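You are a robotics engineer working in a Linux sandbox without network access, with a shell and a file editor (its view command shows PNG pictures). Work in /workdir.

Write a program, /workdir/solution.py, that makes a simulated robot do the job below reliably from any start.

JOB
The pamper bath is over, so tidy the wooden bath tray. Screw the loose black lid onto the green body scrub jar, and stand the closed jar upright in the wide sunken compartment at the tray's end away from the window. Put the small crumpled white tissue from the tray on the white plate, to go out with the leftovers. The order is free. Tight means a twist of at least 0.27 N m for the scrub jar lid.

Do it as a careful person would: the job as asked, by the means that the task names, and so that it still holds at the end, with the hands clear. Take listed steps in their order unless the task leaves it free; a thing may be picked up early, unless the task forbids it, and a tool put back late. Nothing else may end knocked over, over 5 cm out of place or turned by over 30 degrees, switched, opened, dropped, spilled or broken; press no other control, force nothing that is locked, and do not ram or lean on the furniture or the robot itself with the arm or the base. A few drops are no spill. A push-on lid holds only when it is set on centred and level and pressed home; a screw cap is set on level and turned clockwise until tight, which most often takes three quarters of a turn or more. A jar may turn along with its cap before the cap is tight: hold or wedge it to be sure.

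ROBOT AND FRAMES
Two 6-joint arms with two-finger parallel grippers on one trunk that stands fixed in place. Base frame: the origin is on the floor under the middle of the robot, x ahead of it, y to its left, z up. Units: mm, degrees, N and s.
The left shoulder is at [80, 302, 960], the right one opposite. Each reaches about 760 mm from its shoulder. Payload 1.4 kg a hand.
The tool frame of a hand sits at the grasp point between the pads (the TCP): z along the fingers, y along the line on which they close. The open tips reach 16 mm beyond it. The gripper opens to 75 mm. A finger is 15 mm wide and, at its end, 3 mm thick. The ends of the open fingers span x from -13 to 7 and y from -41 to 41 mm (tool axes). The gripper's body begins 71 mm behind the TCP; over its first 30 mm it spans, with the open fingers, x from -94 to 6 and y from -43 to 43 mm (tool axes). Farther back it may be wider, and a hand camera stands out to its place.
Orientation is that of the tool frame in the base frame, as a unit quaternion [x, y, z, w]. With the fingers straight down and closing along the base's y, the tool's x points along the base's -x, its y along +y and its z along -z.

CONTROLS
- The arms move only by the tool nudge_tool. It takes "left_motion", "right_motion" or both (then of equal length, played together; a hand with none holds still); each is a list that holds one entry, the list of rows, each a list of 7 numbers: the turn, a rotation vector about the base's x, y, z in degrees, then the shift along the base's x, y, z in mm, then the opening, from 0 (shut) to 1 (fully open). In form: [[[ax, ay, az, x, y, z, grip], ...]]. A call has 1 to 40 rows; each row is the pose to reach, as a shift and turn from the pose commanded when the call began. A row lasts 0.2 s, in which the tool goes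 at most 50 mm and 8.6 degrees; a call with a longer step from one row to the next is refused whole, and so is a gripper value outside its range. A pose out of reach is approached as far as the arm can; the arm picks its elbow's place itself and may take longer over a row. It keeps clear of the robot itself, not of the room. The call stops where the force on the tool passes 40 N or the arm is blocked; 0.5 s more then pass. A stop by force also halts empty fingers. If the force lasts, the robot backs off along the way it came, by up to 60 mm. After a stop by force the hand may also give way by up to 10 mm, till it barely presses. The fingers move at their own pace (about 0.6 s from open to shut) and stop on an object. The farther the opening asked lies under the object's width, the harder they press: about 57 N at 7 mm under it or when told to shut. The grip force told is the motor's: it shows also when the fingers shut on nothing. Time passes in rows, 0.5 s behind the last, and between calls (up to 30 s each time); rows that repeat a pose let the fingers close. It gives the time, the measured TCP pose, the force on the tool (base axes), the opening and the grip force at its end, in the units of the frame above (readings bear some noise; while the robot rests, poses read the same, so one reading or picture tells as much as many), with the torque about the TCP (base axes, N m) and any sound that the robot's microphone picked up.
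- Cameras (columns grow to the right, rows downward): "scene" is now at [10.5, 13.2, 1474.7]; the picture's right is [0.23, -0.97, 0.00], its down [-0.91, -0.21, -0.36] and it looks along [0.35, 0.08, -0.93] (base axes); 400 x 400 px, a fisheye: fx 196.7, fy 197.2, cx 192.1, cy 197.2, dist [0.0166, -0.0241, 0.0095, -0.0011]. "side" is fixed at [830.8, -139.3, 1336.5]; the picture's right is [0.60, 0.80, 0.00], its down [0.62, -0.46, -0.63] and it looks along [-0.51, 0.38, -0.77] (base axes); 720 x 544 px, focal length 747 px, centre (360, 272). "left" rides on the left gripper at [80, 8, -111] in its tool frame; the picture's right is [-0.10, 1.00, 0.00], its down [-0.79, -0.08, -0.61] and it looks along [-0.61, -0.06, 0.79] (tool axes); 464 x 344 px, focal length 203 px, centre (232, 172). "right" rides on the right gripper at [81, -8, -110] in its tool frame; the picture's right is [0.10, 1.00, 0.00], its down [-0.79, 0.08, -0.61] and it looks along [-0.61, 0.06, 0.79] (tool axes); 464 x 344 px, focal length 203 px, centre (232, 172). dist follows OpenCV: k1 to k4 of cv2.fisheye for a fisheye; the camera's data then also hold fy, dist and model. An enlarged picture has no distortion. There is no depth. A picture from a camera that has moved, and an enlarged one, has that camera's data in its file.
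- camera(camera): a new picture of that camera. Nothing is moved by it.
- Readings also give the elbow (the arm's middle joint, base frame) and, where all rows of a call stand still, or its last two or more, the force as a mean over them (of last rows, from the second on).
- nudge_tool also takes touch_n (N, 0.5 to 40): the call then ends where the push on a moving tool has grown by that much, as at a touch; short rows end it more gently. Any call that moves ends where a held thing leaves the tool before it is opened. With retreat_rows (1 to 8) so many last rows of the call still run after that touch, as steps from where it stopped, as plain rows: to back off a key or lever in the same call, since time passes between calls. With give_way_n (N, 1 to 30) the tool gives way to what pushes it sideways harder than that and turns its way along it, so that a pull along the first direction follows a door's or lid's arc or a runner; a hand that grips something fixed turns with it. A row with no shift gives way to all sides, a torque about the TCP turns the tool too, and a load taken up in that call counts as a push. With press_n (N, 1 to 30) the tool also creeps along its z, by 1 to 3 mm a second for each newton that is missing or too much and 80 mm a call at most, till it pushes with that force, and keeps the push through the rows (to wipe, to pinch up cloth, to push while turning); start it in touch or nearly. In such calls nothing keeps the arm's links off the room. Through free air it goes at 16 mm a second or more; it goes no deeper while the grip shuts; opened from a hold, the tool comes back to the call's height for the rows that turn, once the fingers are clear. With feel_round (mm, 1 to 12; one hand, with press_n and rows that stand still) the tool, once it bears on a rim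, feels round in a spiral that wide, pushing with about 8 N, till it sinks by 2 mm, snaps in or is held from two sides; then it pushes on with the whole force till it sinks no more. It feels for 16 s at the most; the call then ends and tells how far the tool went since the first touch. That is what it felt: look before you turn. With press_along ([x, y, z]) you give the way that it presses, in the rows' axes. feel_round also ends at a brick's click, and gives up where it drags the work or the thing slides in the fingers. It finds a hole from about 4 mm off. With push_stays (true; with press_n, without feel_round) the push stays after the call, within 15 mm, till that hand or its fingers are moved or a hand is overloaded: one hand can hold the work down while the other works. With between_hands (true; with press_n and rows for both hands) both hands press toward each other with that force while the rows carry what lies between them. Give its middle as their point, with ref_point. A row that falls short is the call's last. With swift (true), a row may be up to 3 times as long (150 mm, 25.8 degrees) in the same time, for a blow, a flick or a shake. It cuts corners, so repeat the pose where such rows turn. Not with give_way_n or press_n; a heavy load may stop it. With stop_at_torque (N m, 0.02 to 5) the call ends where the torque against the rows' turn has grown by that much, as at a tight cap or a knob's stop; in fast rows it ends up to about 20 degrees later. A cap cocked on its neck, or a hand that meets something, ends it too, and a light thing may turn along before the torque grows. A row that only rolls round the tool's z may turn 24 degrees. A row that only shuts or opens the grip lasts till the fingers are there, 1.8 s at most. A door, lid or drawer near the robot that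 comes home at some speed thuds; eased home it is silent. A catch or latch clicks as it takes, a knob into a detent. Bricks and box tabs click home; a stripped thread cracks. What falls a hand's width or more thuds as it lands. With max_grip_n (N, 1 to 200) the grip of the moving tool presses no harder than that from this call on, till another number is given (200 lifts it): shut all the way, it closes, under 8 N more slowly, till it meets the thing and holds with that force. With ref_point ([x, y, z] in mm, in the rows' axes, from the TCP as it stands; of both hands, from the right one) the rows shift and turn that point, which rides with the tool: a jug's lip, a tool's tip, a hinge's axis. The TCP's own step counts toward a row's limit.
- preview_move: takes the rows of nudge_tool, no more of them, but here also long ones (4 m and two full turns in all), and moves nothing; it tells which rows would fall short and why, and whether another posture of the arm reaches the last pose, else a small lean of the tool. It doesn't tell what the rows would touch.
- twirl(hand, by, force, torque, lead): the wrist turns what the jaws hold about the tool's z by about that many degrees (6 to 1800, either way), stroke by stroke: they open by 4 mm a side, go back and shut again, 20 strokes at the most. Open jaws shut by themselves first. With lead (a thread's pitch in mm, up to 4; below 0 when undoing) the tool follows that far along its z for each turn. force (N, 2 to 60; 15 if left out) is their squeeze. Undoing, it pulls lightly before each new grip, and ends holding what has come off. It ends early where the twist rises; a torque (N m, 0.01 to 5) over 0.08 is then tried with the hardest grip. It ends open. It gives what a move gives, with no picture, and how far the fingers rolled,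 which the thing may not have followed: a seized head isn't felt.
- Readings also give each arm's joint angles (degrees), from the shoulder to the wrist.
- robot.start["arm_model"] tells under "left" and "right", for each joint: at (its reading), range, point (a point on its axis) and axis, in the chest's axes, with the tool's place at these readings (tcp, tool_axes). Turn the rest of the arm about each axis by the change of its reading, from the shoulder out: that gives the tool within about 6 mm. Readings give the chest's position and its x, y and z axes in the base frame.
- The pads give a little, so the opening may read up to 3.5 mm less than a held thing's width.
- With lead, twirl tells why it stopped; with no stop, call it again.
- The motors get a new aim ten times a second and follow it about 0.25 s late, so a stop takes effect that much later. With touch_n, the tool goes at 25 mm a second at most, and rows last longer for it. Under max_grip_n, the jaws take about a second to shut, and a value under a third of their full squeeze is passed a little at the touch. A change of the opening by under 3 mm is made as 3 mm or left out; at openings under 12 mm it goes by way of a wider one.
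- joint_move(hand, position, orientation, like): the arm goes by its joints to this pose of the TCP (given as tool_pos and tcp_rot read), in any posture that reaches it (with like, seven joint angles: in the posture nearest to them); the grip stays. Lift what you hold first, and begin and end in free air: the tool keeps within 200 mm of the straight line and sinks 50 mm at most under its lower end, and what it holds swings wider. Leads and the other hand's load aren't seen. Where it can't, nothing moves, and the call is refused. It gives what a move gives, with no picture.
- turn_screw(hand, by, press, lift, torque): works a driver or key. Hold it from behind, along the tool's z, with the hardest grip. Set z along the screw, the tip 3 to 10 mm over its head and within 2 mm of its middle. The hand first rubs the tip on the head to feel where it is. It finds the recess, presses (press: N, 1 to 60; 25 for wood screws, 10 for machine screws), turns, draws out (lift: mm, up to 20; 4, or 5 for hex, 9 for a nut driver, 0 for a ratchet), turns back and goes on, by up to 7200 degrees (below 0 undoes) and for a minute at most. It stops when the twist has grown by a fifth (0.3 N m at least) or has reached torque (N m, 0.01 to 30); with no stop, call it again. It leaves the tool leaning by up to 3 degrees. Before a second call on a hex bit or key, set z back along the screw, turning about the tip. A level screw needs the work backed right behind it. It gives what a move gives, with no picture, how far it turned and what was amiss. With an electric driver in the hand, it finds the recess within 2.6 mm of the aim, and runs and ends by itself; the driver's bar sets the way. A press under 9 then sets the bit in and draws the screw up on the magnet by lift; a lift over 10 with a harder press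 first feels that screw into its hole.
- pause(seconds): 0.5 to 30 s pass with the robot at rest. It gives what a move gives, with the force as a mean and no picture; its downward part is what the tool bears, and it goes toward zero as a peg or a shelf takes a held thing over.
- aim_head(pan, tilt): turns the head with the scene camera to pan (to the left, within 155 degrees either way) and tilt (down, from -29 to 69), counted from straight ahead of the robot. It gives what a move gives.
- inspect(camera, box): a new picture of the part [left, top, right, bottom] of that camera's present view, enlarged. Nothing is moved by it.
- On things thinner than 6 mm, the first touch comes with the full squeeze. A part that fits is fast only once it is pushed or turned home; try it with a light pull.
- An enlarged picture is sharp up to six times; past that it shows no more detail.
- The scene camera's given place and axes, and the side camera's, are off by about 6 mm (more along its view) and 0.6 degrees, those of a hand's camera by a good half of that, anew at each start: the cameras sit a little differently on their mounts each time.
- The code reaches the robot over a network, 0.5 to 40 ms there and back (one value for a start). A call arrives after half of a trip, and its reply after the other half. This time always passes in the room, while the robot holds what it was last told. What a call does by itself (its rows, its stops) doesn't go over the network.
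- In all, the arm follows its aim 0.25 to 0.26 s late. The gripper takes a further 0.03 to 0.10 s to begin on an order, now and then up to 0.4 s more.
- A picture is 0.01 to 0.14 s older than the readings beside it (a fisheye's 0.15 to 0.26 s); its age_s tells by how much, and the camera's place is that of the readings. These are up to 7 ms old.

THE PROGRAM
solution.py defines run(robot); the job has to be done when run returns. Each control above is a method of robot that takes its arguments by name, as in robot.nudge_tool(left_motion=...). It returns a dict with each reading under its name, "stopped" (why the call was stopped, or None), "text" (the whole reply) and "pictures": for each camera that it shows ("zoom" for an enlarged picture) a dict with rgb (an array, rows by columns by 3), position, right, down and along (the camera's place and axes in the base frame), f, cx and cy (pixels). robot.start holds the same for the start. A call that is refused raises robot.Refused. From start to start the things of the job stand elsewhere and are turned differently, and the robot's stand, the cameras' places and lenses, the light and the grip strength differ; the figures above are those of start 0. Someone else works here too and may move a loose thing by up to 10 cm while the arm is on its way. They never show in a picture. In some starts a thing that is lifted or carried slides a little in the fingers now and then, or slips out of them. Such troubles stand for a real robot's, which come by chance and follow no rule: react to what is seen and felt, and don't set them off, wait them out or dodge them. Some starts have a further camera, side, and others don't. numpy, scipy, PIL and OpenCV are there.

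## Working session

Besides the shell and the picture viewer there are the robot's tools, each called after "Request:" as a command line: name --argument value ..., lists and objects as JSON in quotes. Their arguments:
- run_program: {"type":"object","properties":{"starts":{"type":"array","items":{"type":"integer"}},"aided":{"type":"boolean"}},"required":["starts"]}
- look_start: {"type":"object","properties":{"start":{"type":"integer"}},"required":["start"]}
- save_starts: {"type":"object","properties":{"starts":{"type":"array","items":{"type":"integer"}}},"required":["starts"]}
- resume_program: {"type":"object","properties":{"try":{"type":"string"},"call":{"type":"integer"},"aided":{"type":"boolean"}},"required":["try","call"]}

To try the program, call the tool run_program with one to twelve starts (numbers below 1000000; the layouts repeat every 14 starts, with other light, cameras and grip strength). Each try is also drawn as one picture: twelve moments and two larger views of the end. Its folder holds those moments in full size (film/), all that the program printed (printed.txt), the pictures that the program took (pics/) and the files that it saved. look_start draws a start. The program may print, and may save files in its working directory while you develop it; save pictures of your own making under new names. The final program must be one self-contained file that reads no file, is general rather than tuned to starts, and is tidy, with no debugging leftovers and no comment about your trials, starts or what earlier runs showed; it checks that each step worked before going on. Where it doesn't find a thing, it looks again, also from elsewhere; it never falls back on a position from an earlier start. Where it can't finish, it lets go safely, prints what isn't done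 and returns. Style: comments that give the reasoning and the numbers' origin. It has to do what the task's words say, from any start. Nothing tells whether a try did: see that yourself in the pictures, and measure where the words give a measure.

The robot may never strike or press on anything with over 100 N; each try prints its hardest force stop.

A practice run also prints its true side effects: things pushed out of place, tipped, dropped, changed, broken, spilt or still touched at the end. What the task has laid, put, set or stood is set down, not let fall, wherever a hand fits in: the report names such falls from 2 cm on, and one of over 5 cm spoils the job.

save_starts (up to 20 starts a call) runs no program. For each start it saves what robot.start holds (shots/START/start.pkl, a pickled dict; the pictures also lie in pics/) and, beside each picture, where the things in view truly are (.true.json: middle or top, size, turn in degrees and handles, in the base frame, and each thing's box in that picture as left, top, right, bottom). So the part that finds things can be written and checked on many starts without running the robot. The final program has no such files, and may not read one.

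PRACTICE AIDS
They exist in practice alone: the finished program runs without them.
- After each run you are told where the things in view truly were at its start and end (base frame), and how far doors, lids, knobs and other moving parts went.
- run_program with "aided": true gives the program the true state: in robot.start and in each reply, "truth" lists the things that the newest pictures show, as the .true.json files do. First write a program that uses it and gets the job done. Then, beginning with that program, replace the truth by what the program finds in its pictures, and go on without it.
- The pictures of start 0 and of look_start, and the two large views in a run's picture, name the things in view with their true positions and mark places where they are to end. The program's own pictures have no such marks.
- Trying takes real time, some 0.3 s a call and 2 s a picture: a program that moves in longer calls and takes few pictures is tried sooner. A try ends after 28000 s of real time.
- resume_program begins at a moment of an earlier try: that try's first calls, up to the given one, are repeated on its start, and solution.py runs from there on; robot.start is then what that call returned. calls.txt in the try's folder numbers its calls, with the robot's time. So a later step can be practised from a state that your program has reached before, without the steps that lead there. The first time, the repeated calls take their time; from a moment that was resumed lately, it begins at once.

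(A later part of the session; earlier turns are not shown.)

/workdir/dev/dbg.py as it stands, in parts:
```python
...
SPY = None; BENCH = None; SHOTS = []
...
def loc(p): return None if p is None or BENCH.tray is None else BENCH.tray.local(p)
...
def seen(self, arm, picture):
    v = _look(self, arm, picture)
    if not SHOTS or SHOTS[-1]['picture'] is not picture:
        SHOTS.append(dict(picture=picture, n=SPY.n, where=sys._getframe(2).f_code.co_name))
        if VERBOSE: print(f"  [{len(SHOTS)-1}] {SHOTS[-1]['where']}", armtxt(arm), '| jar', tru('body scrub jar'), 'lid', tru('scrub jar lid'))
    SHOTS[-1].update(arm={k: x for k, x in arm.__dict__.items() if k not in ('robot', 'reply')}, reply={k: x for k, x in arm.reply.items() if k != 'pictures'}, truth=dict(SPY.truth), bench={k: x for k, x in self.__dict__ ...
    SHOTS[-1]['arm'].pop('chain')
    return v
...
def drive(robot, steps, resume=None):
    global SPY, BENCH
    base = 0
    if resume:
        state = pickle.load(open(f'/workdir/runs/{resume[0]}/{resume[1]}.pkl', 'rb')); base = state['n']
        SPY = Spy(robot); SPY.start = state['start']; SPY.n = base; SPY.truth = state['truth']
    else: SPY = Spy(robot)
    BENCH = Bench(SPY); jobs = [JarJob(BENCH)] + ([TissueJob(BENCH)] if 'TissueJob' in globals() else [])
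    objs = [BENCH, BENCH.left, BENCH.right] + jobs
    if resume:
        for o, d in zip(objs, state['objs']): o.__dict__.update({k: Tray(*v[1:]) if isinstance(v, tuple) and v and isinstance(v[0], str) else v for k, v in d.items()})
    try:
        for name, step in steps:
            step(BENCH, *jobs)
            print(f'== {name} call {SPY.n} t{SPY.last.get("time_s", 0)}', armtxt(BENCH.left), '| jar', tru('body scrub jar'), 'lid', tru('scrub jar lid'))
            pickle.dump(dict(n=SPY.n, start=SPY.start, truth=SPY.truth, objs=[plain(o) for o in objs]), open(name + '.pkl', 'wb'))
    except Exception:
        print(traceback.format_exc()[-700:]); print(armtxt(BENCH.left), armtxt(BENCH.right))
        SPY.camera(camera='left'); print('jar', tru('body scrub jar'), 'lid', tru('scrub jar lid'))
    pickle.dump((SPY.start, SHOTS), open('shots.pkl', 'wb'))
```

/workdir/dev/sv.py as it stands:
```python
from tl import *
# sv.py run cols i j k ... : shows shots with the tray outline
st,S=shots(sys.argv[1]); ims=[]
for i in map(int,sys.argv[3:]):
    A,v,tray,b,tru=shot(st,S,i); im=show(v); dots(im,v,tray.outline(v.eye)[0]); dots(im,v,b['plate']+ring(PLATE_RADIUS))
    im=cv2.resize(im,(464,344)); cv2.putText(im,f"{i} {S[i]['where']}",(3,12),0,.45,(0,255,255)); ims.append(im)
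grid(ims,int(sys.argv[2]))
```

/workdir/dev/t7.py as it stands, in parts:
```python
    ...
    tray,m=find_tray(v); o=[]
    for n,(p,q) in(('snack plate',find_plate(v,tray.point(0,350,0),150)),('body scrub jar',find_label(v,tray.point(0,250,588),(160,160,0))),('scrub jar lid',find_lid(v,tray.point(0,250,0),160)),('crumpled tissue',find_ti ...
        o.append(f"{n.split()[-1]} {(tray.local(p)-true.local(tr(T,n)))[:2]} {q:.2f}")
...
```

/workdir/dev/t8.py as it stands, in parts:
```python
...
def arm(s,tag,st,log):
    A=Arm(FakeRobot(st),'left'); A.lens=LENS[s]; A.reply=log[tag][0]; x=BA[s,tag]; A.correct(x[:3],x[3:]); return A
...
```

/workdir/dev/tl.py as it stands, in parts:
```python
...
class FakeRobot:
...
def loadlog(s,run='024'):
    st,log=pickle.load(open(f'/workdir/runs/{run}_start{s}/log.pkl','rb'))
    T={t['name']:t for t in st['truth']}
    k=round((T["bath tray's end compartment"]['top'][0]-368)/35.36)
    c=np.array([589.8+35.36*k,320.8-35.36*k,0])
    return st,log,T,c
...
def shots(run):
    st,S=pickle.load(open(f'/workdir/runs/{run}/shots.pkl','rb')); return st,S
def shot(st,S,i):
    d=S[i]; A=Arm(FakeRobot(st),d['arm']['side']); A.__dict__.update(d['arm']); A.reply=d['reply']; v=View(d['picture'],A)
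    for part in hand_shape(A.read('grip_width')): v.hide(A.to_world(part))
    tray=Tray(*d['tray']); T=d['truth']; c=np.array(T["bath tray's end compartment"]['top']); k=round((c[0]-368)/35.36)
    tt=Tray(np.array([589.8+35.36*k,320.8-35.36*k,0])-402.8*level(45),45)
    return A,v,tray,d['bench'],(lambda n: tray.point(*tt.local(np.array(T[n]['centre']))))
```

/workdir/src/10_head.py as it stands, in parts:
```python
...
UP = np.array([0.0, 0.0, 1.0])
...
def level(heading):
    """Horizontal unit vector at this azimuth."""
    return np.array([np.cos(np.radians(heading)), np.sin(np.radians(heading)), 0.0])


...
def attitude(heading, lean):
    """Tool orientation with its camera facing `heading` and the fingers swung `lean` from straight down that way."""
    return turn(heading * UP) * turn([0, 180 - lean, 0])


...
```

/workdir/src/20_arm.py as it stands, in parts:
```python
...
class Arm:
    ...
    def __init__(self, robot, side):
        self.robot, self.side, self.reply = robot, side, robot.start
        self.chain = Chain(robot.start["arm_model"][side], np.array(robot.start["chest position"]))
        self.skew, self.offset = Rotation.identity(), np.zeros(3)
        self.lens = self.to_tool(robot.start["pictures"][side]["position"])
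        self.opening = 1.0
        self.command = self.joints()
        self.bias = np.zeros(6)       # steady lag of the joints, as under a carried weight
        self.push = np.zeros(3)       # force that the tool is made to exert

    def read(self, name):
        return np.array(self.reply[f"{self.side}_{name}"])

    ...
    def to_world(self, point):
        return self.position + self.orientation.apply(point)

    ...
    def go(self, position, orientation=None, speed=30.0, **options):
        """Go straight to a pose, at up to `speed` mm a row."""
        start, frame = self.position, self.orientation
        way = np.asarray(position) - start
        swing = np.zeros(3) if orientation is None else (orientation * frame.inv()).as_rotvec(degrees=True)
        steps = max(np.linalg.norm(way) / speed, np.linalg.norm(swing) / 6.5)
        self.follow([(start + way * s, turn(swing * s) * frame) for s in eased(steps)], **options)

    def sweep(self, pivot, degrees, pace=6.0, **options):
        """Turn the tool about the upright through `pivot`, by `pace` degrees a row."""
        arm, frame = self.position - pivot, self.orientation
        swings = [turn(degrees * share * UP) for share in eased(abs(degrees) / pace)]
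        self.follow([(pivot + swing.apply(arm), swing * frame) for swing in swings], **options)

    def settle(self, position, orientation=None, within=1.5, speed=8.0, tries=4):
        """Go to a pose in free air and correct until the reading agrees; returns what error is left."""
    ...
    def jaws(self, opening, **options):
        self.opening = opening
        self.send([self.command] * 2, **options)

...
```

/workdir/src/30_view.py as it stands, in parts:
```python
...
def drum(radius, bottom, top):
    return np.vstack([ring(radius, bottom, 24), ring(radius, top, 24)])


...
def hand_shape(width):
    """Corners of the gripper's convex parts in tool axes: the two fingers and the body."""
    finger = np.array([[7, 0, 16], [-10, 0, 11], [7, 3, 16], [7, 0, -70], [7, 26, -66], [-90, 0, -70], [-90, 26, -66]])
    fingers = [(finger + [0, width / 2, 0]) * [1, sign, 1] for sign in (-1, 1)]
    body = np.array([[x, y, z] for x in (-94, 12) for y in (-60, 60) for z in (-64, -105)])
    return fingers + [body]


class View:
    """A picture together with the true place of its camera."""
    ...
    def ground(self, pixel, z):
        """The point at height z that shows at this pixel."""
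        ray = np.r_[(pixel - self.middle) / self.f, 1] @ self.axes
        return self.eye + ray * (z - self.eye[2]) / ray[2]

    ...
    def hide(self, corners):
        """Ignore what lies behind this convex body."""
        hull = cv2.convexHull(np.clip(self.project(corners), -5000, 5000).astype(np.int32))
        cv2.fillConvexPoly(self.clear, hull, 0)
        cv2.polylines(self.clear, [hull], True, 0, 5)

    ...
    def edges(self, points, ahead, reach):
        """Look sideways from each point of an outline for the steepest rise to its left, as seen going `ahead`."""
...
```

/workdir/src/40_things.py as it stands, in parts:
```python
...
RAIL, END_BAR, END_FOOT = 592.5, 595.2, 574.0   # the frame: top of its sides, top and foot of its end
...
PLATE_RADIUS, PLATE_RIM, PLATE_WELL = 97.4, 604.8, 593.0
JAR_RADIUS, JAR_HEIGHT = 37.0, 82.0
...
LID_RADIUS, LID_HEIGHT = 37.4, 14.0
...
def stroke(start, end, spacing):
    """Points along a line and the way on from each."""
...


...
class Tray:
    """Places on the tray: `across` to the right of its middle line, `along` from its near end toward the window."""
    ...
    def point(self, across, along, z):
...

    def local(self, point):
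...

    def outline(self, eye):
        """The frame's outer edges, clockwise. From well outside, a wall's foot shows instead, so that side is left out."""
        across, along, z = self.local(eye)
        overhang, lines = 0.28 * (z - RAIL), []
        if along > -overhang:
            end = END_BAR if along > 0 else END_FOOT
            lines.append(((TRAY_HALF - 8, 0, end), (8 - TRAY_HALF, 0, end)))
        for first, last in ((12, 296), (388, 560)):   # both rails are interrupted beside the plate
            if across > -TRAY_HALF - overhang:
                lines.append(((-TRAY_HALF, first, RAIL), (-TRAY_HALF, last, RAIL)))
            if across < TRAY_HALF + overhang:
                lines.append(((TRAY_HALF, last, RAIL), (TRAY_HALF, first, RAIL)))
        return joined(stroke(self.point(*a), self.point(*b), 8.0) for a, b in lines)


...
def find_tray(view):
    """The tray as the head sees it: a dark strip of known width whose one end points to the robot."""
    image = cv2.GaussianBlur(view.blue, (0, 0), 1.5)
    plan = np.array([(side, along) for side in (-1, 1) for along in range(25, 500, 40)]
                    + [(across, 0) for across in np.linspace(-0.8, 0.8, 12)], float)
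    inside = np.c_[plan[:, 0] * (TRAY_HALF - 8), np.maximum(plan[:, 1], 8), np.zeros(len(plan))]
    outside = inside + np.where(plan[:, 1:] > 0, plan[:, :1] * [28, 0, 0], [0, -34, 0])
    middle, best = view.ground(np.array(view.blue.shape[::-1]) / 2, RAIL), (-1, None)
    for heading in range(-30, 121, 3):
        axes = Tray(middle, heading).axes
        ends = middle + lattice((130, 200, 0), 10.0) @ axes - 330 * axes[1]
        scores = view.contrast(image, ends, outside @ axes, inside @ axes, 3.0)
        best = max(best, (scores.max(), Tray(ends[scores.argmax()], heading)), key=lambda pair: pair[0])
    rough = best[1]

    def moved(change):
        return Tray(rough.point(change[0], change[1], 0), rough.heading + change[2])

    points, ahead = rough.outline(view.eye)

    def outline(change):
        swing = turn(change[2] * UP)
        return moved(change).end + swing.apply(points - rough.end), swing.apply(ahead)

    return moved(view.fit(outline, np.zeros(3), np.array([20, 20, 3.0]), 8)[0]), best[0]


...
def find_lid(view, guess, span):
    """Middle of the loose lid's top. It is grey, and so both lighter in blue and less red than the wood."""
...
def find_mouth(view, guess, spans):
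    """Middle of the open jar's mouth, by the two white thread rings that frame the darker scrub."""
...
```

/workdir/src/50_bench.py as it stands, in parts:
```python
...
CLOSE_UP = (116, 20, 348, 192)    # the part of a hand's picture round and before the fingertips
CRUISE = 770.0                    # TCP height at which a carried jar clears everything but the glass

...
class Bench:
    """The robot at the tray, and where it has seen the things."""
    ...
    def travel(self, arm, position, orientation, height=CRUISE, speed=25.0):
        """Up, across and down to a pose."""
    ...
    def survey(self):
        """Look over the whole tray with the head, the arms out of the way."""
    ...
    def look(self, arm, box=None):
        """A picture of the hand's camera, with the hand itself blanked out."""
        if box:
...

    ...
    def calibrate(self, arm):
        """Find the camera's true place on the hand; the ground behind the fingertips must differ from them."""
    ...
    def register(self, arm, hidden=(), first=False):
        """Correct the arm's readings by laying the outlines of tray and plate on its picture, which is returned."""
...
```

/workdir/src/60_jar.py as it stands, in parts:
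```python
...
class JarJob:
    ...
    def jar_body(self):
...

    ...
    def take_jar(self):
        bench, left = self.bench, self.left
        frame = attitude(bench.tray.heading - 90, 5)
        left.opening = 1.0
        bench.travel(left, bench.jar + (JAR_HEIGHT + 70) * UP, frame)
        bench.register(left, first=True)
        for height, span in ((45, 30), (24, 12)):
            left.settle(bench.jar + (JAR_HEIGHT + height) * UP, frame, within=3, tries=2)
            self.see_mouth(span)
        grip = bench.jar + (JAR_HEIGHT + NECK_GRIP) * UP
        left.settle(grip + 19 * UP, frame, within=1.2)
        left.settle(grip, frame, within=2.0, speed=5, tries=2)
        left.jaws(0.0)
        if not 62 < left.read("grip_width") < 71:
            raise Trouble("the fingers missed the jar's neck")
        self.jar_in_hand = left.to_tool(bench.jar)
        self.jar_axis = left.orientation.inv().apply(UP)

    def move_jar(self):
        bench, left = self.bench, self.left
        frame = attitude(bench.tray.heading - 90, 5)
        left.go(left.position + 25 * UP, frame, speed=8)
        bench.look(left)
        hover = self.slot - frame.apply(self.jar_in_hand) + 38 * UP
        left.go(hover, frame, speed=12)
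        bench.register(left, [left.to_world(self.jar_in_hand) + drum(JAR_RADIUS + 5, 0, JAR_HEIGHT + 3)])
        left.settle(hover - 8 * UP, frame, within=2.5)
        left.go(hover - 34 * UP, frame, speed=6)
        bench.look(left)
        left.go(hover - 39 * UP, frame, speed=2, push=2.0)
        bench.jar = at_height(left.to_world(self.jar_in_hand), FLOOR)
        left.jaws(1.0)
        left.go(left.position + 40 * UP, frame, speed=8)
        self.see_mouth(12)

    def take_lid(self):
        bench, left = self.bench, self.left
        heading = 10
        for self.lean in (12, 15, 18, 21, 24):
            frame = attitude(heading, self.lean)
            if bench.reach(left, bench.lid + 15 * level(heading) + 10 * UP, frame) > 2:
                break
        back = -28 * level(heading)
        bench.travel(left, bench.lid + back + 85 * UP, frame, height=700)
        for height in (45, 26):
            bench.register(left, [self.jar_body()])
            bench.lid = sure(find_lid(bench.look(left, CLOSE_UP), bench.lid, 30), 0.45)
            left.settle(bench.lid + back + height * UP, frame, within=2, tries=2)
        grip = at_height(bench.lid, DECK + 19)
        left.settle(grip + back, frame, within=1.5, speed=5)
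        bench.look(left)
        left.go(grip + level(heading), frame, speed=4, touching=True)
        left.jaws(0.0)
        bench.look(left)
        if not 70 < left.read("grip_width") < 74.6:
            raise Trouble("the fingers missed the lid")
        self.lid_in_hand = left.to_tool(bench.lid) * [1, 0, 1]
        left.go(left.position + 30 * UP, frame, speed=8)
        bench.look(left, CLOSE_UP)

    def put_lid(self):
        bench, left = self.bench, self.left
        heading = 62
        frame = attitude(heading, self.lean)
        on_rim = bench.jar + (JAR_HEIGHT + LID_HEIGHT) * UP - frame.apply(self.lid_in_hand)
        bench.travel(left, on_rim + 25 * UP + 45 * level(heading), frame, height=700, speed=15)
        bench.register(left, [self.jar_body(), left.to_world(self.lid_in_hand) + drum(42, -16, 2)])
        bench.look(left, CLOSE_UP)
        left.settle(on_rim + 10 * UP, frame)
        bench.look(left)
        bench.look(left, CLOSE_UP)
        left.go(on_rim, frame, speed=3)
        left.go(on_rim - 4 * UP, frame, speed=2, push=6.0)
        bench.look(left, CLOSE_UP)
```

View /workdir/v.png

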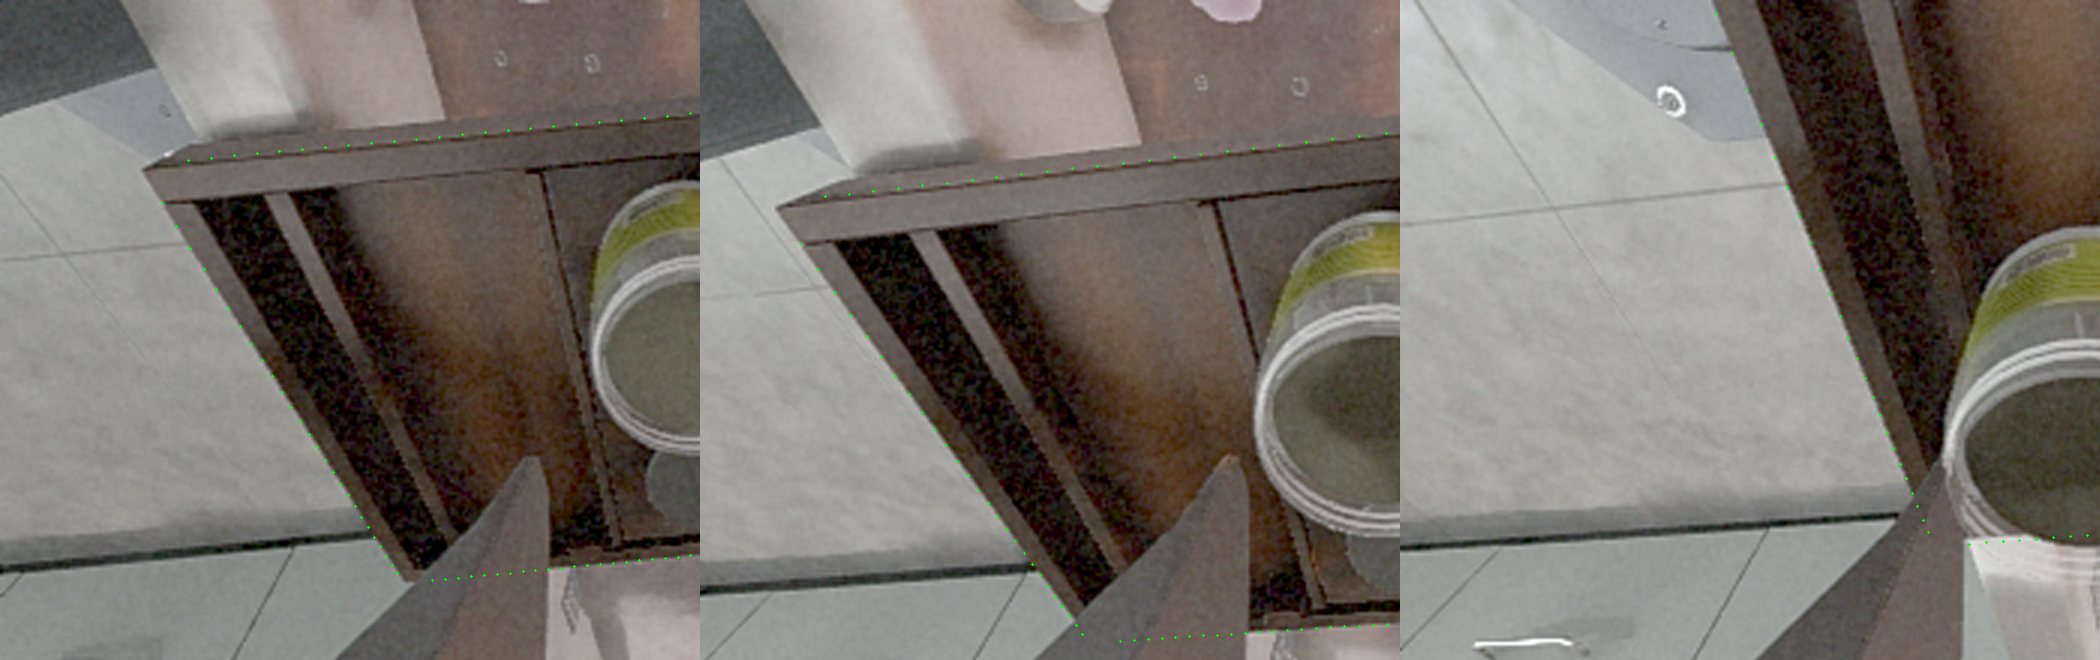

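```bash
cd /workdir/dev && python3 - <<'E'
from t8 import *
for s in (0,7,5):
    st,log,T,c=loadlog(s); tray=Tray(c-402.8*level(45),45)
    for tag in('over','jar','comp','comp2','touch'):
        A=arm(s,tag,st,log); v=View(log[tag][1][0],A)
        for part in hand_shape(A.read('grip_width')): v.hide(A.to_world(part))
        P,Tn=stroke(tray.point(109,0,595.2),tray.point(-109,0,595.2),12); f,l,e=v.edges(P,Tn,8)
        g=np.array([tray.local(v.ground(p-.6*n,595.2))[1] for p,n in zip(f,l)]); g[~(e>.5)]=np.nan
        print(s,tag,tray.local(v.eye).round(),g)
E
```

```text
0 over [-95. 143. 914.] [1.1 1.  1.1 1.1 1.1 1.1 0.8 0.9 0.9 1.1 1.  1.  0.9 0.8 nan nan nan nan]
0 jar [-157.  195.  818.] [  1.2   1.    1.1   0.9 -13.2   0.9   1.1   1.1   1.1   1.    1.3   1.2   1.2   1.1   1.    0.9   0.7   0.9]
0 comp [-88.  87. 820.] [nan nan 0.9 0.7 0.7 0.8 0.8 0.7 0.7 0.9 0.8 0.7 0.7 0.7 0.5 nan nan nan]
0 comp2 [ 36. -21. 795.] [ nan  nan  nan  nan  nan  nan  nan  nan  nan  nan  nan  nan  nan -3.3 -3.5 -3.5 -3.4 -2.2]
0 touch [-70.  62. 685.] [0.8 0.6 0.5 0.6 0.5 0.5 0.5 0.4 0.4 0.4 0.4 0.3 0.3 nan nan nan nan nan]
7 over [-87. 152. 924.] [1.2 0.7 1.2 0.7 1.2 0.8 1.1 1.  0.7 1.1 1.1 0.9 0.7 1.  0.8 0.7 nan nan]
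7 jar [-141.  199.  825.] [nan 1.2 1.  1.  1.1 1.3 1.2 1.2 1.1 1.1 1.2 1.2 1.  1.  0.8 0.7 0.6 0.7]
7 comp [-80.  99. 829.] [nan nan nan 0.9 0.9 1.  0.9 0.9 0.8 0.9 0.9 0.8 0.8 0.8 0.6 0.6 nan nan]
7 comp2 [ 45.   4. 794.] [ nan  nan  nan  nan  nan  nan  nan  nan  nan  nan  nan  nan  nan  nan  nan  nan  nan -0.5]
7 touch [-62.  77. 699.] [ 0.7  0.5  0.5  0.5  0.5 -4.1  0.4  0.4  0.4  0.3  0.4  0.3  0.3  nan  nan  nan  nan  nan]
5 over [-92. 150. 911.] [ 1.4  1.3  1.4  1.  11.7 11.9 11.8 11.7 11.9 11.8 12.  11.7  0.8  0.7  0.9  nan  nan  nan]
5 jar [-161.  203.  811.] [ nan  1.4  1.4  1.1 12.  12.1 12.  12.1 12.1 12.1 12.1 12.1  1.   1.2  1.2  1.4  1.6  1.6]
5 comp [-83.  96. 815.] [nan nan 0.2 1.1 0.8 0.9 0.9 0.9 0.7 0.5 0.6 0.7 0.6 0.7 0.7 0.8 nan nan]
5 comp2 [ 39.  -3. 792.] [ nan  nan  nan  nan  nan  nan  nan  nan  nan  nan  nan  nan  nan  nan  0.5  0.  -0.   0.2]
5 touch [-63.  74. 686.] [ 0.9  0.7  0.6  0.6  0.5  0.5 -1.8  0.4  0.4  0.4  0.3  0.3  0.3  nan  nan  nan  nan  nan]
```

```bash
cd /workdir && python3 - <<'E'
s=open('src/40_things.py').read()
s=s.replace('''    def outline(self, eye):
        """The frame's outer edges, clockwise. From well outside, a wall's foot shows instead, so that side is left out."""
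        across, along, z = self.local(eye)
        overhang, lines = 0.28 * (z - RAIL), []
''','''    def outline(self, eye, overhang=0.0):
        """The frame's outer edges, clockwise, but for sides whose wall shows to an eye more than `overhang` outside."""
        across, along, _ = self.local(eye)
        lines = []
''').replace("rough.outline(view.eye)","rough.outline(view.eye, np.inf)")
open('src/40_things.py','w').write(s)
E
cd dev && cat > t11.py <<'E'
from tl import *
class Cam:
    def camera(s,camera): return {'pictures':{camera:s.p}}
def replay(run,idx,fresh=True):
    st,S=shots(run); B=Bench(FakeRobot(st)); B.robot=Cam()
    for n,i in enumerate(idx):
        A,v,tray,b,tru=shot(st,S,i); B.tray=tray
        if n==0: B.plate=tru('snack plate')*[1,1,0]+[0,0,PLATE_RIM]+tray.axes[1]*float(sys.argv[1]); A.skew,A.offset=Rotation.identity(),np.zeros(3)
        else: A.skew,A.offset=sk,of
        B.robot.p=S[i]['picture']; v=B.register(A,first=n==0); sk,of=A.skew,A.offset
        j=tru('body scrub jar')+41*UP; l=tru('scrub jar lid')+7*UP
        print(i,sk.as_rotvec(degrees=True),of,'plate',tray.local(B.plate)-tray.local(tru('snack plate')),'mouth',tray.local(find_mouth(v,j,(8,8,0))[0])-tray.local(j),'lid',tray.local(find_lid(v,l,8)[0])-tray.local(l))
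replay('025_start0',(0,1,3,8,10,12,17))
E
python3 t11.py -3.7; python3 t11.py 0
```

```text
0 [ 0.9 -3.3  1.2] [-25.7  -0.5   4.1] plate [0.7 0.1 6.8] mouth [-0.4 -0.7  0. ] lid [-0.7 -1.4  0. ]
1 [ 1.2 -3.3  0.8] [-26.3  -2.5   4. ] plate [0.7 0.1 6.8] mouth [-0.4 -0.7  0. ] lid [ 0.5 -1.6  0. ]
3 [ 1.3 -3.3  0.8] [-26.5  -2.5   3.8] plate [0.7 0.1 6.8] mouth [-0.5 -0.9  0. ] lid [ 0.2 -1.6  0. ]
8 [ 0.4 -3.8  1.2] [-30.3  -2.7   2.9] plate [0.7 0.1 6.8] mouth [-0.7 -1.8  0. ] lid [-0.9 -0.2  0. ]
10 [ 0.6 -4.1  1.3] [-29.2  -2.8   2.6] plate [0.7 0.1 6.8] mouth [-0.2 -0.9  0. ] lid [-0.5 -0.9  0. ]
12 [ 0.6 -4.2  1.6] [-28.5  -0.6   2.2] plate [0.7 0.1 6.8] mouth [-1.1 -1.1  0. ] lid [-0.9 -1.2  0. ]
17 [ 0.9 -4.4  1.1] [-28.1  -1.9   2.1] plate [0.7 0.1 6.8] mouth [ 0.4 -2.5  0. ] lid [  6.5  -2.6 -88. ]
0 [ 0.9 -3.1  1.1] [-24.4   0.9   5.5] plate [0.5 1.9 6.8] mouth [-0.4  0.7  0. ] lid [-0.9 -0.2  0. ]
1 [ 1.2 -3.1  0.7] [-25.1  -0.9   5.1] plate [0.5 1.9 6.8] mouth [-0.7  0.7  0. ] lid [ 0.4 -0.4  0. ]
3 [ 1.3 -3.1  0.6] [-25.4  -0.9   4.8] plate [0.5 1.9 6.8] mouth [-0.7  0.7  0. ] lid [ 0.  -0.4  0. ]
8 [ 0.4 -3.7  1.1] [-29.8  -1.4   4.4] plate [0.5 1.9 6.8] mouth [-1.1 -1.1  0. ] lid [-1.2  1.2  0. ]
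10 [ 0.6 -4.1  1.3] [-28.3  -1.5   2.6] plate [0.5 1.9 6.8] mouth [-0.4  0.7  0. ] lid [-0.7  0.7  0. ]
12 [ 0.6 -4.2  1.6] [-27.2   0.8   2.2] plate [0.5 1.9 6.8] mouth [-1.1  0.7  0. ] lid [-0.7  0.7  0. ]
17 [ 0.9 -4.5  1.1] [-27.1  -0.3   2.2] plate [0.5 1.9 6.8] mouth [ 0.4 -0.7  0. ] lid [ 11.5  -4.  -88. ]
```

```bash
cd /workdir
python3 - <<'E'
s=open('src/60_jar.py').read()
s=s.replace('''        bench.travel(left, bench.jar + (JAR_HEIGHT + 70) * UP, frame)
        bench.register(left, first=True)
''','''        bench.travel(left, bench.tray.point(10, 190, CRUISE), frame)
        bench.register(left, first=True)
''')
s=s.replace("left.settle(bench.jar + (JAR_HEIGHT + height) * UP, frame, within=3, tries=2)","left.settle(bench.jar + (JAR_HEIGHT + height) * UP, frame, within=3, speed=15, tries=2)")
s=s.replace('''        left.jaws(0.0)
        bench.look(left)
''','''        left.jaws(0.0)
        bench.lid = find_lid(bench.look(left, GRIP_VIEW), bench.lid, 10)[0]
''')
s=s.replace("        left.go(left.position + 30 * UP, frame, speed=8)\n        bench.look(left, CLOSE_UP)\n","        left.go(left.position + 30 * UP, frame, speed=8)\n")
s=s.replace("        bench.look(left)\n        left.go(grip + level","        left.go(grip + level")
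a=s.index("    def put_lid")
s=s[:a]+'''    def put_lid(self):
        bench, left = self.bench, self.left
        heading = 62
        frame = attitude(heading, self.lean)
        on_rim = bench.jar + (JAR_HEIGHT + LID_HEIGHT) * UP - frame.apply(self.lid_in_hand)
        bench.travel(left, on_rim + 20 * UP + 40 * level(heading), frame, height=700, speed=15)
        view = bench.register(left, [self.jar_body(), self.lid_body()])
        view.hide(self.lid_body())
        bench.jar = find_mouth(view, bench.jar + JAR_HEIGHT * UP, (12, 12, 0))[0] - JAR_HEIGHT * UP
        on_rim = bench.jar + (JAR_HEIGHT + LID_HEIGHT) * UP - frame.apply(self.lid_in_hand)
        left.settle(on_rim + 6 * UP, frame, within=1.0)
        bench.look(left, GRIP_VIEW)
        left.go(on_rim - 8 * UP, frame, speed=2, push=2.0)
        bench.look(left, GRIP_VIEW)

    def lid_body(self):
        return self.left.to_world(self.lid_in_hand) + drum(LID_RADIUS + 3, -LID_HEIGHT - 2, 2)

    def stroke(self, degrees, push=12.0):
        left = self.left
        pivot = left.to_world(self.lid_in_hand)
        left.sweep(pivot, -degrees, push=push)
        self.bench.look(left)
'''
open('src/60_jar.py','w').write(s)
s=open('src/50_bench.py').read()
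s=s.replace("CRUISE = 770","GRIP_VIEW = (116, 50, 348, 222)   # the same for a thing between the fingers\nCRUISE = 770")
open('src/50_bench.py','w').write(s)
s=open('dev/dbg.py').read()
s=s.replace("""t{SPY.last.get("time_s", 0)}""","""t{BENCH.left.reply["time_s"]}""")
open('dev/dbg.py','w').write(s)
E
cat > dev/r1.py <<'E'
VERBOSE = True
def s0(b, j):
    b.calibrate(b.left); b.calibrate(b.right); b.survey(); print('lens', b.left.lens, b.right.lens, loc(b.jar), loc(b.lid), loc(b.tissue))
def run(robot):
    drive(robot, [('survey', s0), ('take_jar', lambda b, j: j.take_jar()), ('move_jar', lambda b, j: j.move_jar()), ('take_lid', lambda b, j: j.take_lid()), ('put_lid', lambda b, j: j.put_lid()), ('stroke', lambda b, j: j.stroke(210))])
    print(' ' * 2500)
E
./build r1
```

```text
889 solution.py
```

Request:
run_program --starts '[0,34,3]' --aided true

```text
start 0: the program ran to its end; ended at 74 s after 54 calls; force stops 0; side effects: scrub jar/cap is still touched; picture: runs/026_start0/film.png
truly, at the start (base frame, mm): body scrub jar middle [399.0, 214.0, 629.0], turned -152.0 degrees; bath tray's end compartment top [368.0, 99.0, 570.0], turned -45.0 degrees; crumpled tissue middle [594.0, 436.0, 604.0], turned -15.0 degrees; snack plate middle [573.0, 273.0, 598.0], turned -45.0 degrees; scrub jar lid middle [481.0, 141.0, 595.0], turned -45.0 degrees; crumpled wrapper middle [560.0, 399.0, 599.0], turned -35.0 degrees; orange slice middle [651.0, 404.0, 733.0], turned -52.0 degrees; wine glass middle [662.0, 416.0, 697.0], turned -45.0 degrees; lime slice middle [662.0, 416.0, 721.0], turned -50.0 degrees; cheese slice middle [606.0, 235.0, 606.0], turned -33.0 degrees; chocolate bar middle [621.0, 306.0, 604.0], turned -56.0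 degrees; cheese slice middle [605.0, 236.0, 602.0], turned -38.0 degrees; bath tray middle [590.0, 321.0, 580.0], turned -45.0 degrees
truly, at the end (base frame, mm): body scrub jar middle [381.0, 87.0, 611.0], turned -152.0 degrees; bath tray's end compartment top [368.0, 99.0, 570.0], turned -45.0 degrees; crumpled tissue middle [594.0, 436.0, 604.0], turned -15.0 degrees; snack plate middle [573.0, 273.0, 598.0], turned -45.0 degrees; scrub jar lid middle [380.0, 85.0, 659.0], turned 7.0 degrees; cheese slice middle [606.0, 235.0, 606.0], turned -33.0 degrees; cheese slice middle [605.0, 236.0, 602.0], turned -38.0 degrees; chocolate bar middle [621.0, 306.0, 604.0], turned -56.0 degrees; bath tray middle [590.0, 321.0, 580.0], turned -45.0 degrees; crumpled wrapper middle [560.0, 399.0, 599.0], turned -35.0 degrees; orange slice middle [651.0, 404.0, 733.0], turned -52.0 degrees; make-up cloth middle [779.0, 233.0, 647.0], its own corners [[742.0, 191.0, 594.0], [825.0, 272.0, 603.0], [813.0, 270.0, 591.0], [727.0, 193.0, 597.0]], 12% lying open; wine glass middle [662.0, 416.0, 697.0], turned -45.0 degrees; lime slice middle [662.0, 416.0, 721.0], turned -50.0 degrees; wire book rest middle [781.0, 269.0, 667.0], turned to -0.0 degrees (shut 0.0, open 35.0)
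truly, parts that move: wire book rest turns from 0 (shut) to 35 (open) degrees: -0 at the start, -0 to -0 on the way, -0 at the end

start 34: the program ran to its end; ended at 43 s after 29 calls; force stops 0; side effects: scrub jar is still touched; picture: runs/026_start34/film.png
truly, at the start (base frame, mm): body scrub jar middle [486.0, 141.0, 629.0], turned 140.0 degrees; bath tray's end compartment top [438.0, 28.0, 570.0], turned -45.0 degrees; crumpled tissue middle [665.0, 365.0, 604.0], turned -15.0 degrees; snack plate middle [643.0, 202.0, 598.0], turned -45.0 degrees; scrub jar lid middle [552.0, 71.0, 595.0], turned -45.0 degrees; crumpled wrapper middle [631.0, 328.0, 599.0], turned -35.0 degrees; orange slice middle [722.0, 334.0, 733.0], turned -52.0 degrees; wine glass middle [733.0, 345.0, 697.0], turned -45.0 degrees; lime slice middle [733.0, 346.0, 721.0], turned -50.0 degrees; orange slice middle [743.0, 355.0, 722.0], turned -44.0 degrees; chocolate bar middle [691.0, 235.0, 604.0], turned -56.0 degrees; bath tray middle [660.0, 250.0, 580.0], turned -45.0 degrees; cheese slice middle [677.0, 165.0, 606.0], turned -33.0 degrees; cheese slice middle [675.0, 165.0, 602.0], turned -38.0 degrees
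truly, at the end (base frame, mm): body scrub jar middle [433.0, 28.0, 611.0], turned 136.0 degrees; bath tray's end compartment top [438.0, 28.0, 570.0], turned -45.0 degrees; crumpled tissue middle [665.0, 365.0, 604.0], turned -15.0 degrees; snack plate middle [643.0, 202.0, 598.0], turned -45.0 degrees; scrub jar lid middle [552.0, 71.0, 595.0], turned -45.0 degrees; cheese slice middle [675.0, 165.0, 602.0], turned -38.0 degrees; cheese slice middle [677.0, 165.0, 606.0], turned -33.0 degrees; chocolate bar middle [691.0, 235.0, 604.0], turned -56.0 degrees; bath tray middle [660.0, 250.0, 580.0], turned -45.0 degrees; crumpled wrapper middle [631.0, 328.0, 599.0], turned -35.0 degrees; orange slice middle [722.0, 334.0, 733.0], turned -52.0 degrees; make-up cloth middle [849.0, 162.0, 647.0], its own corners [[813.0, 120.0, 594.0], [895.0, 201.0, 603.0], [883.0, 199.0, 591.0], [797.0, 122.0, 597.0]], 12% lying open; wine glass middle [733.0, 345.0, 697.0], turned -45.0 degrees; lime slice middle [733.0, 346.0, 721.0], turned -50.0 degrees
truly, parts that move: wire book rest turns from 0 (shut) to 35 (open) degrees: -0 at the start, -0 to -0 on the way, -0 at the end

start 3: the program ran to its end; ended at 82 s after 55 calls; force stops 0; side effects: scrub jar/cap is still touched; picture: runs/026_start3/film.png
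truly, at the start (base frame, mm): body scrub jar middle [448.0, 166.0, 629.0], turned -51.0 degrees; bath tray's end compartment top [403.0, 64.0, 570.0], turned -45.0 degrees; crumpled tissue middle [629.0, 400.0, 604.0], turned -15.0 degrees; snack plate middle [608.0, 238.0, 598.0], turned -45.0 degrees; scrub jar lid middle [516.0, 106.0, 595.0], turned -45.0 degrees; orange slice middle [687.0, 369.0, 733.0], turned -52.0 degrees; wine glass middle [697.0, 380.0, 697.0], turned -45.0 degrees; lime slice middle [698.0, 381.0, 721.0], turned -50.0 degrees; crumpled wrapper middle [595.0, 363.0, 599.0], turned -35.0 degrees; orange slice middle [708.0, 390.0, 722.0], turned -44.0 degrees; chocolate bar middle [656.0, 270.0, 604.0], turned -56.0 degrees; bath tray middle [625.0, 286.0, 580.0], turned -45.0 degrees
truly, at the end (base frame, mm): body scrub jar middle [416.0, 51.0, 611.0], turned -57.0 degrees; bath tray's end compartment top [403.0, 64.0, 570.0], turned -45.0 degrees; crumpled tissue middle [629.0, 400.0, 604.0], turned -15.0 degrees; snack plate middle [608.0, 238.0, 598.0], turned -45.0 degrees; scrub jar lid middle [416.0, 51.0, 648.0], turned 157.0 degrees; cheese slice middle [642.0, 200.0, 606.0], turned -33.0 degrees; cheese slice middle [640.0, 201.0, 602.0], turned -38.0 degrees; chocolate bar middle [656.0, 270.0, 604.0], turned -56.0 degrees; bath tray middle [625.0, 286.0, 580.0], turned -45.0 degrees; crumpled wrapper middle [595.0, 363.0, 599.0], turned -35.0 degrees; make-up cloth middle [814.0, 197.0, 647.0], its own corners [[778.0, 156.0, 594.0], [860.0, 237.0, 603.0], [848.0, 234.0, 591.0], [762.0, 157.0, 597.0]], 12% lying open; orange slice middle [687.0, 369.0, 733.0], turned -52.0 degrees; wine glass middle [697.0, 380.0,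 697.0], turned -45.0 degrees; lime slice middle [698.0, 381.0, 721.0], turned -50.0 degrees; wire book rest middle [817.0, 233.0, 667.0], turned to -0.0 degrees (shut 0.0, open 35.0); orange slice middle [708.0, 390.0, 722.0], turned -44.0 degrees
truly, parts that move: wire book rest turns from 0 (shut) to 35 (open) degrees: -0 at the start, -0 to -0 on the way, -0 at the end
```

```bash
cd /workdir && for s in 0 34 3; do echo "--- $s"; grep -v "corr\|^ *$" runs/026_start$s/printed.txt | grep -v "^  \[[0-9]\] see\|^  \[.*take_lid" | cut -c1-160 | tail -n +4; done
```

```text
--- 0
lens [  85.1   10.8 -116.9] [  76.7   -7.6 -112.3] [-59.7 192.3 588. ] [ 48.8 197.  602. ] [-81.4 481.5 604. ]
== survey call 6 t6.4 L [-362.2  313.8  878. ] h20 w75.0 F[-0.2 -1.4 -0.6] Tz0.02 | jar [-59.4 192.4 629. ] t0 y-152 lid [ 50.2 198.7 595. ] t0 y-45
  [0] take_jar L [  9.6 188.5 771.1] h-45 w75.0 F[-4.3  3.   1. ] Tz0.06 | jar [-59.4 192.4 629. ] t0 y-152 lid [ 50.2 198.7 595. ] t0 y-45
     find_mouth [-60.1 192.7 670. ] 0.74
     find_mouth [-60.3 192.5 670. ] 0.77
== take_jar call 17 t23.4 L [-59.6 193.  674.5] h-45 w66.8 F[-3.7  1.   3.7] Tz-0.02 | jar [-58.  192.4 629. ] t0 y-152 lid [ 50.2 198.7 595. ] t0 y-45
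  [5] move_jar L [-60.8 191.4 694.4] h-45 w66.8 F[ 3.  -1.2 -5.7] Tz-0.02 | jar [-60.1 191.7 648. ] t1 y-152 lid [ 50.2 198.7 595. ] t0 y-45
  [6] move_jar L [ 13.2  88.3 692.4] h-45 w66.8 F[-2.7  2.6 -2.3] Tz-0.06 | jar [ 14.8  85.6 645. ] t1 y-151 lid [ 50.2 198.7 595. ] t0 y-45
  [7] move_jar L [ 15.   88.9 660.6] h-45 w66.8 F[-3.8  1.3 -0.6] Tz0.05 | jar [ 17.7  89.8 615. ] t1 y-152 lid [ 50.2 198.7 595. ] t0 y-45
     find_mouth [ 16.2  88.  652. ] 0.74
== move_jar call 29 t38.5 L [ 25.1  90.  702.8] h-45 w75.0 F[ 2.4 -1.2 -2. ] Tz-0.02 | jar [ 17.7  89.8 611. ] t0 y-152 lid [ 50.2 198.7 595. ] t0 y-45
     find_lid [ 49.3 199.7 602. ] 0.75
     find_lid [ 49.3 199.3 602. ] 0.77
     find_lid [ 54.2 206.  602. ] 0.78
== take_lid call 43 t58.2 L [ 49.5 198.8 635.2] h10 w73.6 F[ 3.8 -1.8 -2.8] Tz-0.01 | jar [ 17.7  89.8 611. ] t0 y-152 lid [ 53.7 205.1 623. ] t0 y-45
  [15] put_lid L [  4.4 118.3 690.6] h62 w73.6 F[-0.6  0.8  1.3] Tz-0.03 | jar [ 17.7  89.8 611. ] t0 y-152 lid [  1.4 128.7 678. ] t1 y7
     find_mouth [ 18.6  88.  652. ] 0.81
  [16] put_lid L [ 21.4  79.4 677.2] h62 w73.6 F[-1.3  2.3  0.8] Tz0.01 | jar [ 17.7  89.8 611. ] t0 y-152 lid [ 18.4  87.7 665. ] t1 y7
  [17] put_lid L [ 21.1  80.8 670.9] h62 w73.6 F[-4.4  2.2  8.3] Tz0.01 | jar [ 17.7  89.8 611. ] t0 y-152 lid [ 18.4  87.7 659. ] t0 y7
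== put_lid call 53 t73.8 L [ 21.1  80.8 670.9] h62 w73.6 F[-4.4  2.2  8.3] Tz0.01 | jar [ 17.7  89.8 611. ] t0 y-152 lid [ 18.4  87.7 659. ] t0 y7
                                                                                                                                                      ~~~~~~~~^^
  File "solution.py", line 808, in stroke
    left.sweep(pivot, -degrees, push=push)
    ~~~~~~~~~~^^^^^^^^^^^^^^^^^^^^^^^^^^^^
  File "solution.py", line 211, in sweep
    self.follow([(pivot + swing.apply(arm), swing * frame) for swing in swings], **options)
    ~~~~~~~~~~~^^^^^^^^^^^^^^^^^^^^^^^^^^^^^^^^^^^^^^^^^^^^^^^^^^^^^^^^^^^^^^^^^^^^^^^^^^^^
  File "solution.py", line 184, in follow
    raise Trouble(f"the {self.side} arm does not reach {position.round()}")
<run_path>.Trouble: the left arm does not reach [372.  94. 671.]
L [ 21.1  80.8 670.9] h62 w73.6 F[-4.4  2.2  8.3] Tz0.01 R [ 271.1 -210.4  850.5] h20 w75.0 F[ 3.1  1.7 -0.6] Tz-0.04
jar [ 17.7  89.8 611. ] t0 y-152 lid [ 18.4  87.7 659. ] t0 y7
--- 34
lens [  79.3    8.  -105.3] [  82.7   -8.1 -111.4] [-44.7 203.6 588. ] [ 50.7 198.8 602. ] [-74.8 484.3 604. ]
== survey call 6 t6.7 L [-465.8  313.1  878.1] h20 w75.0 F[-2.  -3.8 -1.6] Tz0.02 | jar [-46.3 202.3 629. ] t0 y140 lid [ 49.9 199.4 595. ] t0 y-45
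  [0] take_jar L [ 13.2 191.8 776.2] h-44 w75.0 F[ 3.2 -2.   0.9] Tz0.04 | jar [-46.3 202.3 629. ] t0 y140 lid [ 49.9 199.4 595. ] t0 y-45
     find_mouth [-46.1 202.9 670. ] 0.65
     find_mouth [-46.5 203.3 670. ] 0.69
== take_jar call 18 t27.0 L [-45.1 203.6 675. ] h-44 w66.8 F[ 0.9 -0.2  1.5] Tz0.00 | jar [-46.3 202.3 629. ] t0 y139 lid [ 49.9 199.4 595. ] t0 y-45
  [5] move_jar L [-51.8 200.  688.2] h-45 w66.8 F[-1.7  1.5 -4.1] Tz0.06 | jar [-54.8 199.4 642. ] t2 y139 lid [ 49.9 199.4 595. ] t0 y-45
  [6] move_jar L [ 19.   87.2 695.9] h-45 w66.7 F[ 4.5 -1.9 -1.6] Tz-0.05 | jar [ 10.3  82.1 647. ] t1 y139 lid [ 49.9 199.4 595. ] t0 y-45
  [7] move_jar L [ 15.5  87.1 653.9] h-45 w66.1 F[ 4.4 -2.7 -3.7] Tz0.05 | jar [ -3.8  84.9 611. ] t0 y136 lid [ 49.9 199.4 595. ] t0 y-45
 j: j.stroke(210))])
                                                                                                     ~~~~~~~~~~^^
  File "solution.py", line 758, in move_jar
    left.go(hover - 39 * UP, frame, speed=2, push=2.0)
    ~~~~~~~^^^^^^^^^^^^^^^^^^^^^^^^^^^^^^^^^^^^^^^^^^^
  File "solution.py", line 205, in go
    self.follow([(start + way * s, turn(swing * s) * frame) for s in eased(steps)], **options)
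    ~~~~~~~~~~~^^^^^^^^^^^^^^^^^^^^^^^^^^^^^^^^^^^^^^^^^^^^^^^^^^^^^^^^^^^^^^^^^^^^^^^^^^^^^^^
  File "solution.py", line 184, in follow
    raise Trouble(f"the {self.side} arm does not reach {position.round()}")
<run_path>.Trouble: the left arm does not reach [444.  20. 655.]
L [ 15.5  87.1 653.9] h-45 w66.1 F[ 4.4 -2.7 -3.7] Tz0.05 R [ 161.  -220.7  850.7] h20 w75.0 F[ 4.   0.6 -0.4] Tz0.02
jar [ -3.8  84.9 611. ] t0 y136 lid [ 49.9 199.4 595. ] t0 y-45
--- 3
lens [  81.8    3.  -115.2] [  83.5   -3.5 -114. ] [-40.5 193.8 588. ] [ 48.8 198.2 602. ] [-82.  485.4 604. ]
== survey call 6 t6.4 L [-417.1  308.4  878.4] h20 w75.1 F[-1.8 -3.2  0.2] Tz-0.02 | jar [-40.8 193.1 629. ] t0 y-51 lid [ 49.7 198.7 595. ] t0 y-45
  [0] take_jar L [  9.2 189.4 769.4] h-45 w75.1 F[-4.6  1.6  0.7] Tz0.04 | jar [-40.8 193.1 629. ] t0 y-51 lid [ 49.7 198.7 595. ] t0 y-45
     find_mouth [-42.4 193.7 670. ] 0.67
     find_mouth [-42.3 193.5 670. ] 0.73
== take_jar call 19 t26.1 L [-41.8 193.7 674.4] h-45 w67.5 F[-2.3  1.   2.5] Tz-0.02 | jar [-41.5 193.8 629. ] t0 y-51 lid [ 49.7 198.7 595. ] t0 y-45
  [5] move_jar L [-46.6 191.2 690.8] h-45 w67.2 F[ 2.8 -1.4 -6.5] Tz-0.03 | jar [-47.2 191.  644. ] t1 y-51 lid [ 49.7 198.7 595. ] t0 y-45
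  [6] move_jar L [ 12.9  87.9 691.5] h-45 w67.2 F[-1.6  1.9 -1.7] Tz-0.03 | jar [ 12.2  89.1 644. ] t1 y-51 lid [ 49.7 198.7 595. ] t0 y-45
  [7] move_jar L [ 17.2  87.4 659.9] h-45 w67.2 F[-0.7  1.6 -1.5] Tz-0.04 | jar [ 19.3  89.1 615. ] t1 y-52 lid [ 49.7 198.7 595. ] t0 y-45
     find_mouth [ 17.6  88.3 652. ] 0.75
== move_jar call 31 t42.1 L [ 20.3  90.1 702.3] h-45 w75.1 F[ 1.8 -2.5 -2.4] Tz0.01 | jar [ 19.3  89.1 611. ] t0 y-51 lid [ 49.7 198.7 595. ] t0 y-45
     find_lid [ 49.5 199.6 602. ] 0.80
     find_lid [ 49.3 199.8 602. ] 0.81
     find_lid [ 51.8 205.4 602. ] 0.82
== take_lid call 44 t60.1 L [ 48.2 201.  634.3] h10 w73.7 F[ 4.9 -2.  -3.4] Tz-0.03 | jar [ 19.3  89.1 611. ] t0 y-51 lid [ 51.8 202.3 622. ] t0 y-45
  [15] put_lid L [ 12.2 121.3 692.1] h62 w73.7 F[-0.3 -0.9  0.2] Tz-0.03 | jar [ 19.3  89.1 611. ] t0 y-51 lid [ 11.5 126.6 680. ] t2 y7
     find_mouth [ 18.4  89.9 652. ] 0.81
  [16] put_lid L [ 20.1  85.5 676.3] h62 w73.7 F[-3.7  2.   0.8] Tz-0.02 | jar [ 19.3  89.1 611. ] t0 y-51 lid [ 20.   89.8 664. ] t0 y7
  [17] put_lid L [ 17.9  84.1 663. ] h62 w73.7 F[-2.4  3.1  4.7] Tz0.01 | jar [ 17.2  89.8 611. ] t0 y-51 lid [ 17.9  89.1 651. ] t0 y7
== put_lid call 53 t74.0 L [ 17.9  84.1 663. ] h62 w73.7 F[-2.4  3.1  4.7] Tz0.01 | jar [ 17.2  89.8 611. ] t0 y-51 lid [ 17.9  89.1 651. ] t0 y7
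  [18] stroke L [ 20.2  97.1 659.8] h-148 w73.7 F[ 0.3 -0.1 11.6] Tz0.07 | jar [ 17.9  89.1 611. ] t0 y-57 lid [ 17.9  89.1 648. ] t0 y157
== stroke call 55 t82.4 L [ 20.2  97.1 659.8] h-148 w73.7 F[ 0.3 -0.1 11.6] Tz0.07 | jar [ 17.9  89.1 611. ] t0 y-57 lid [ 17.9  89.1 648. ] t0 y157
```

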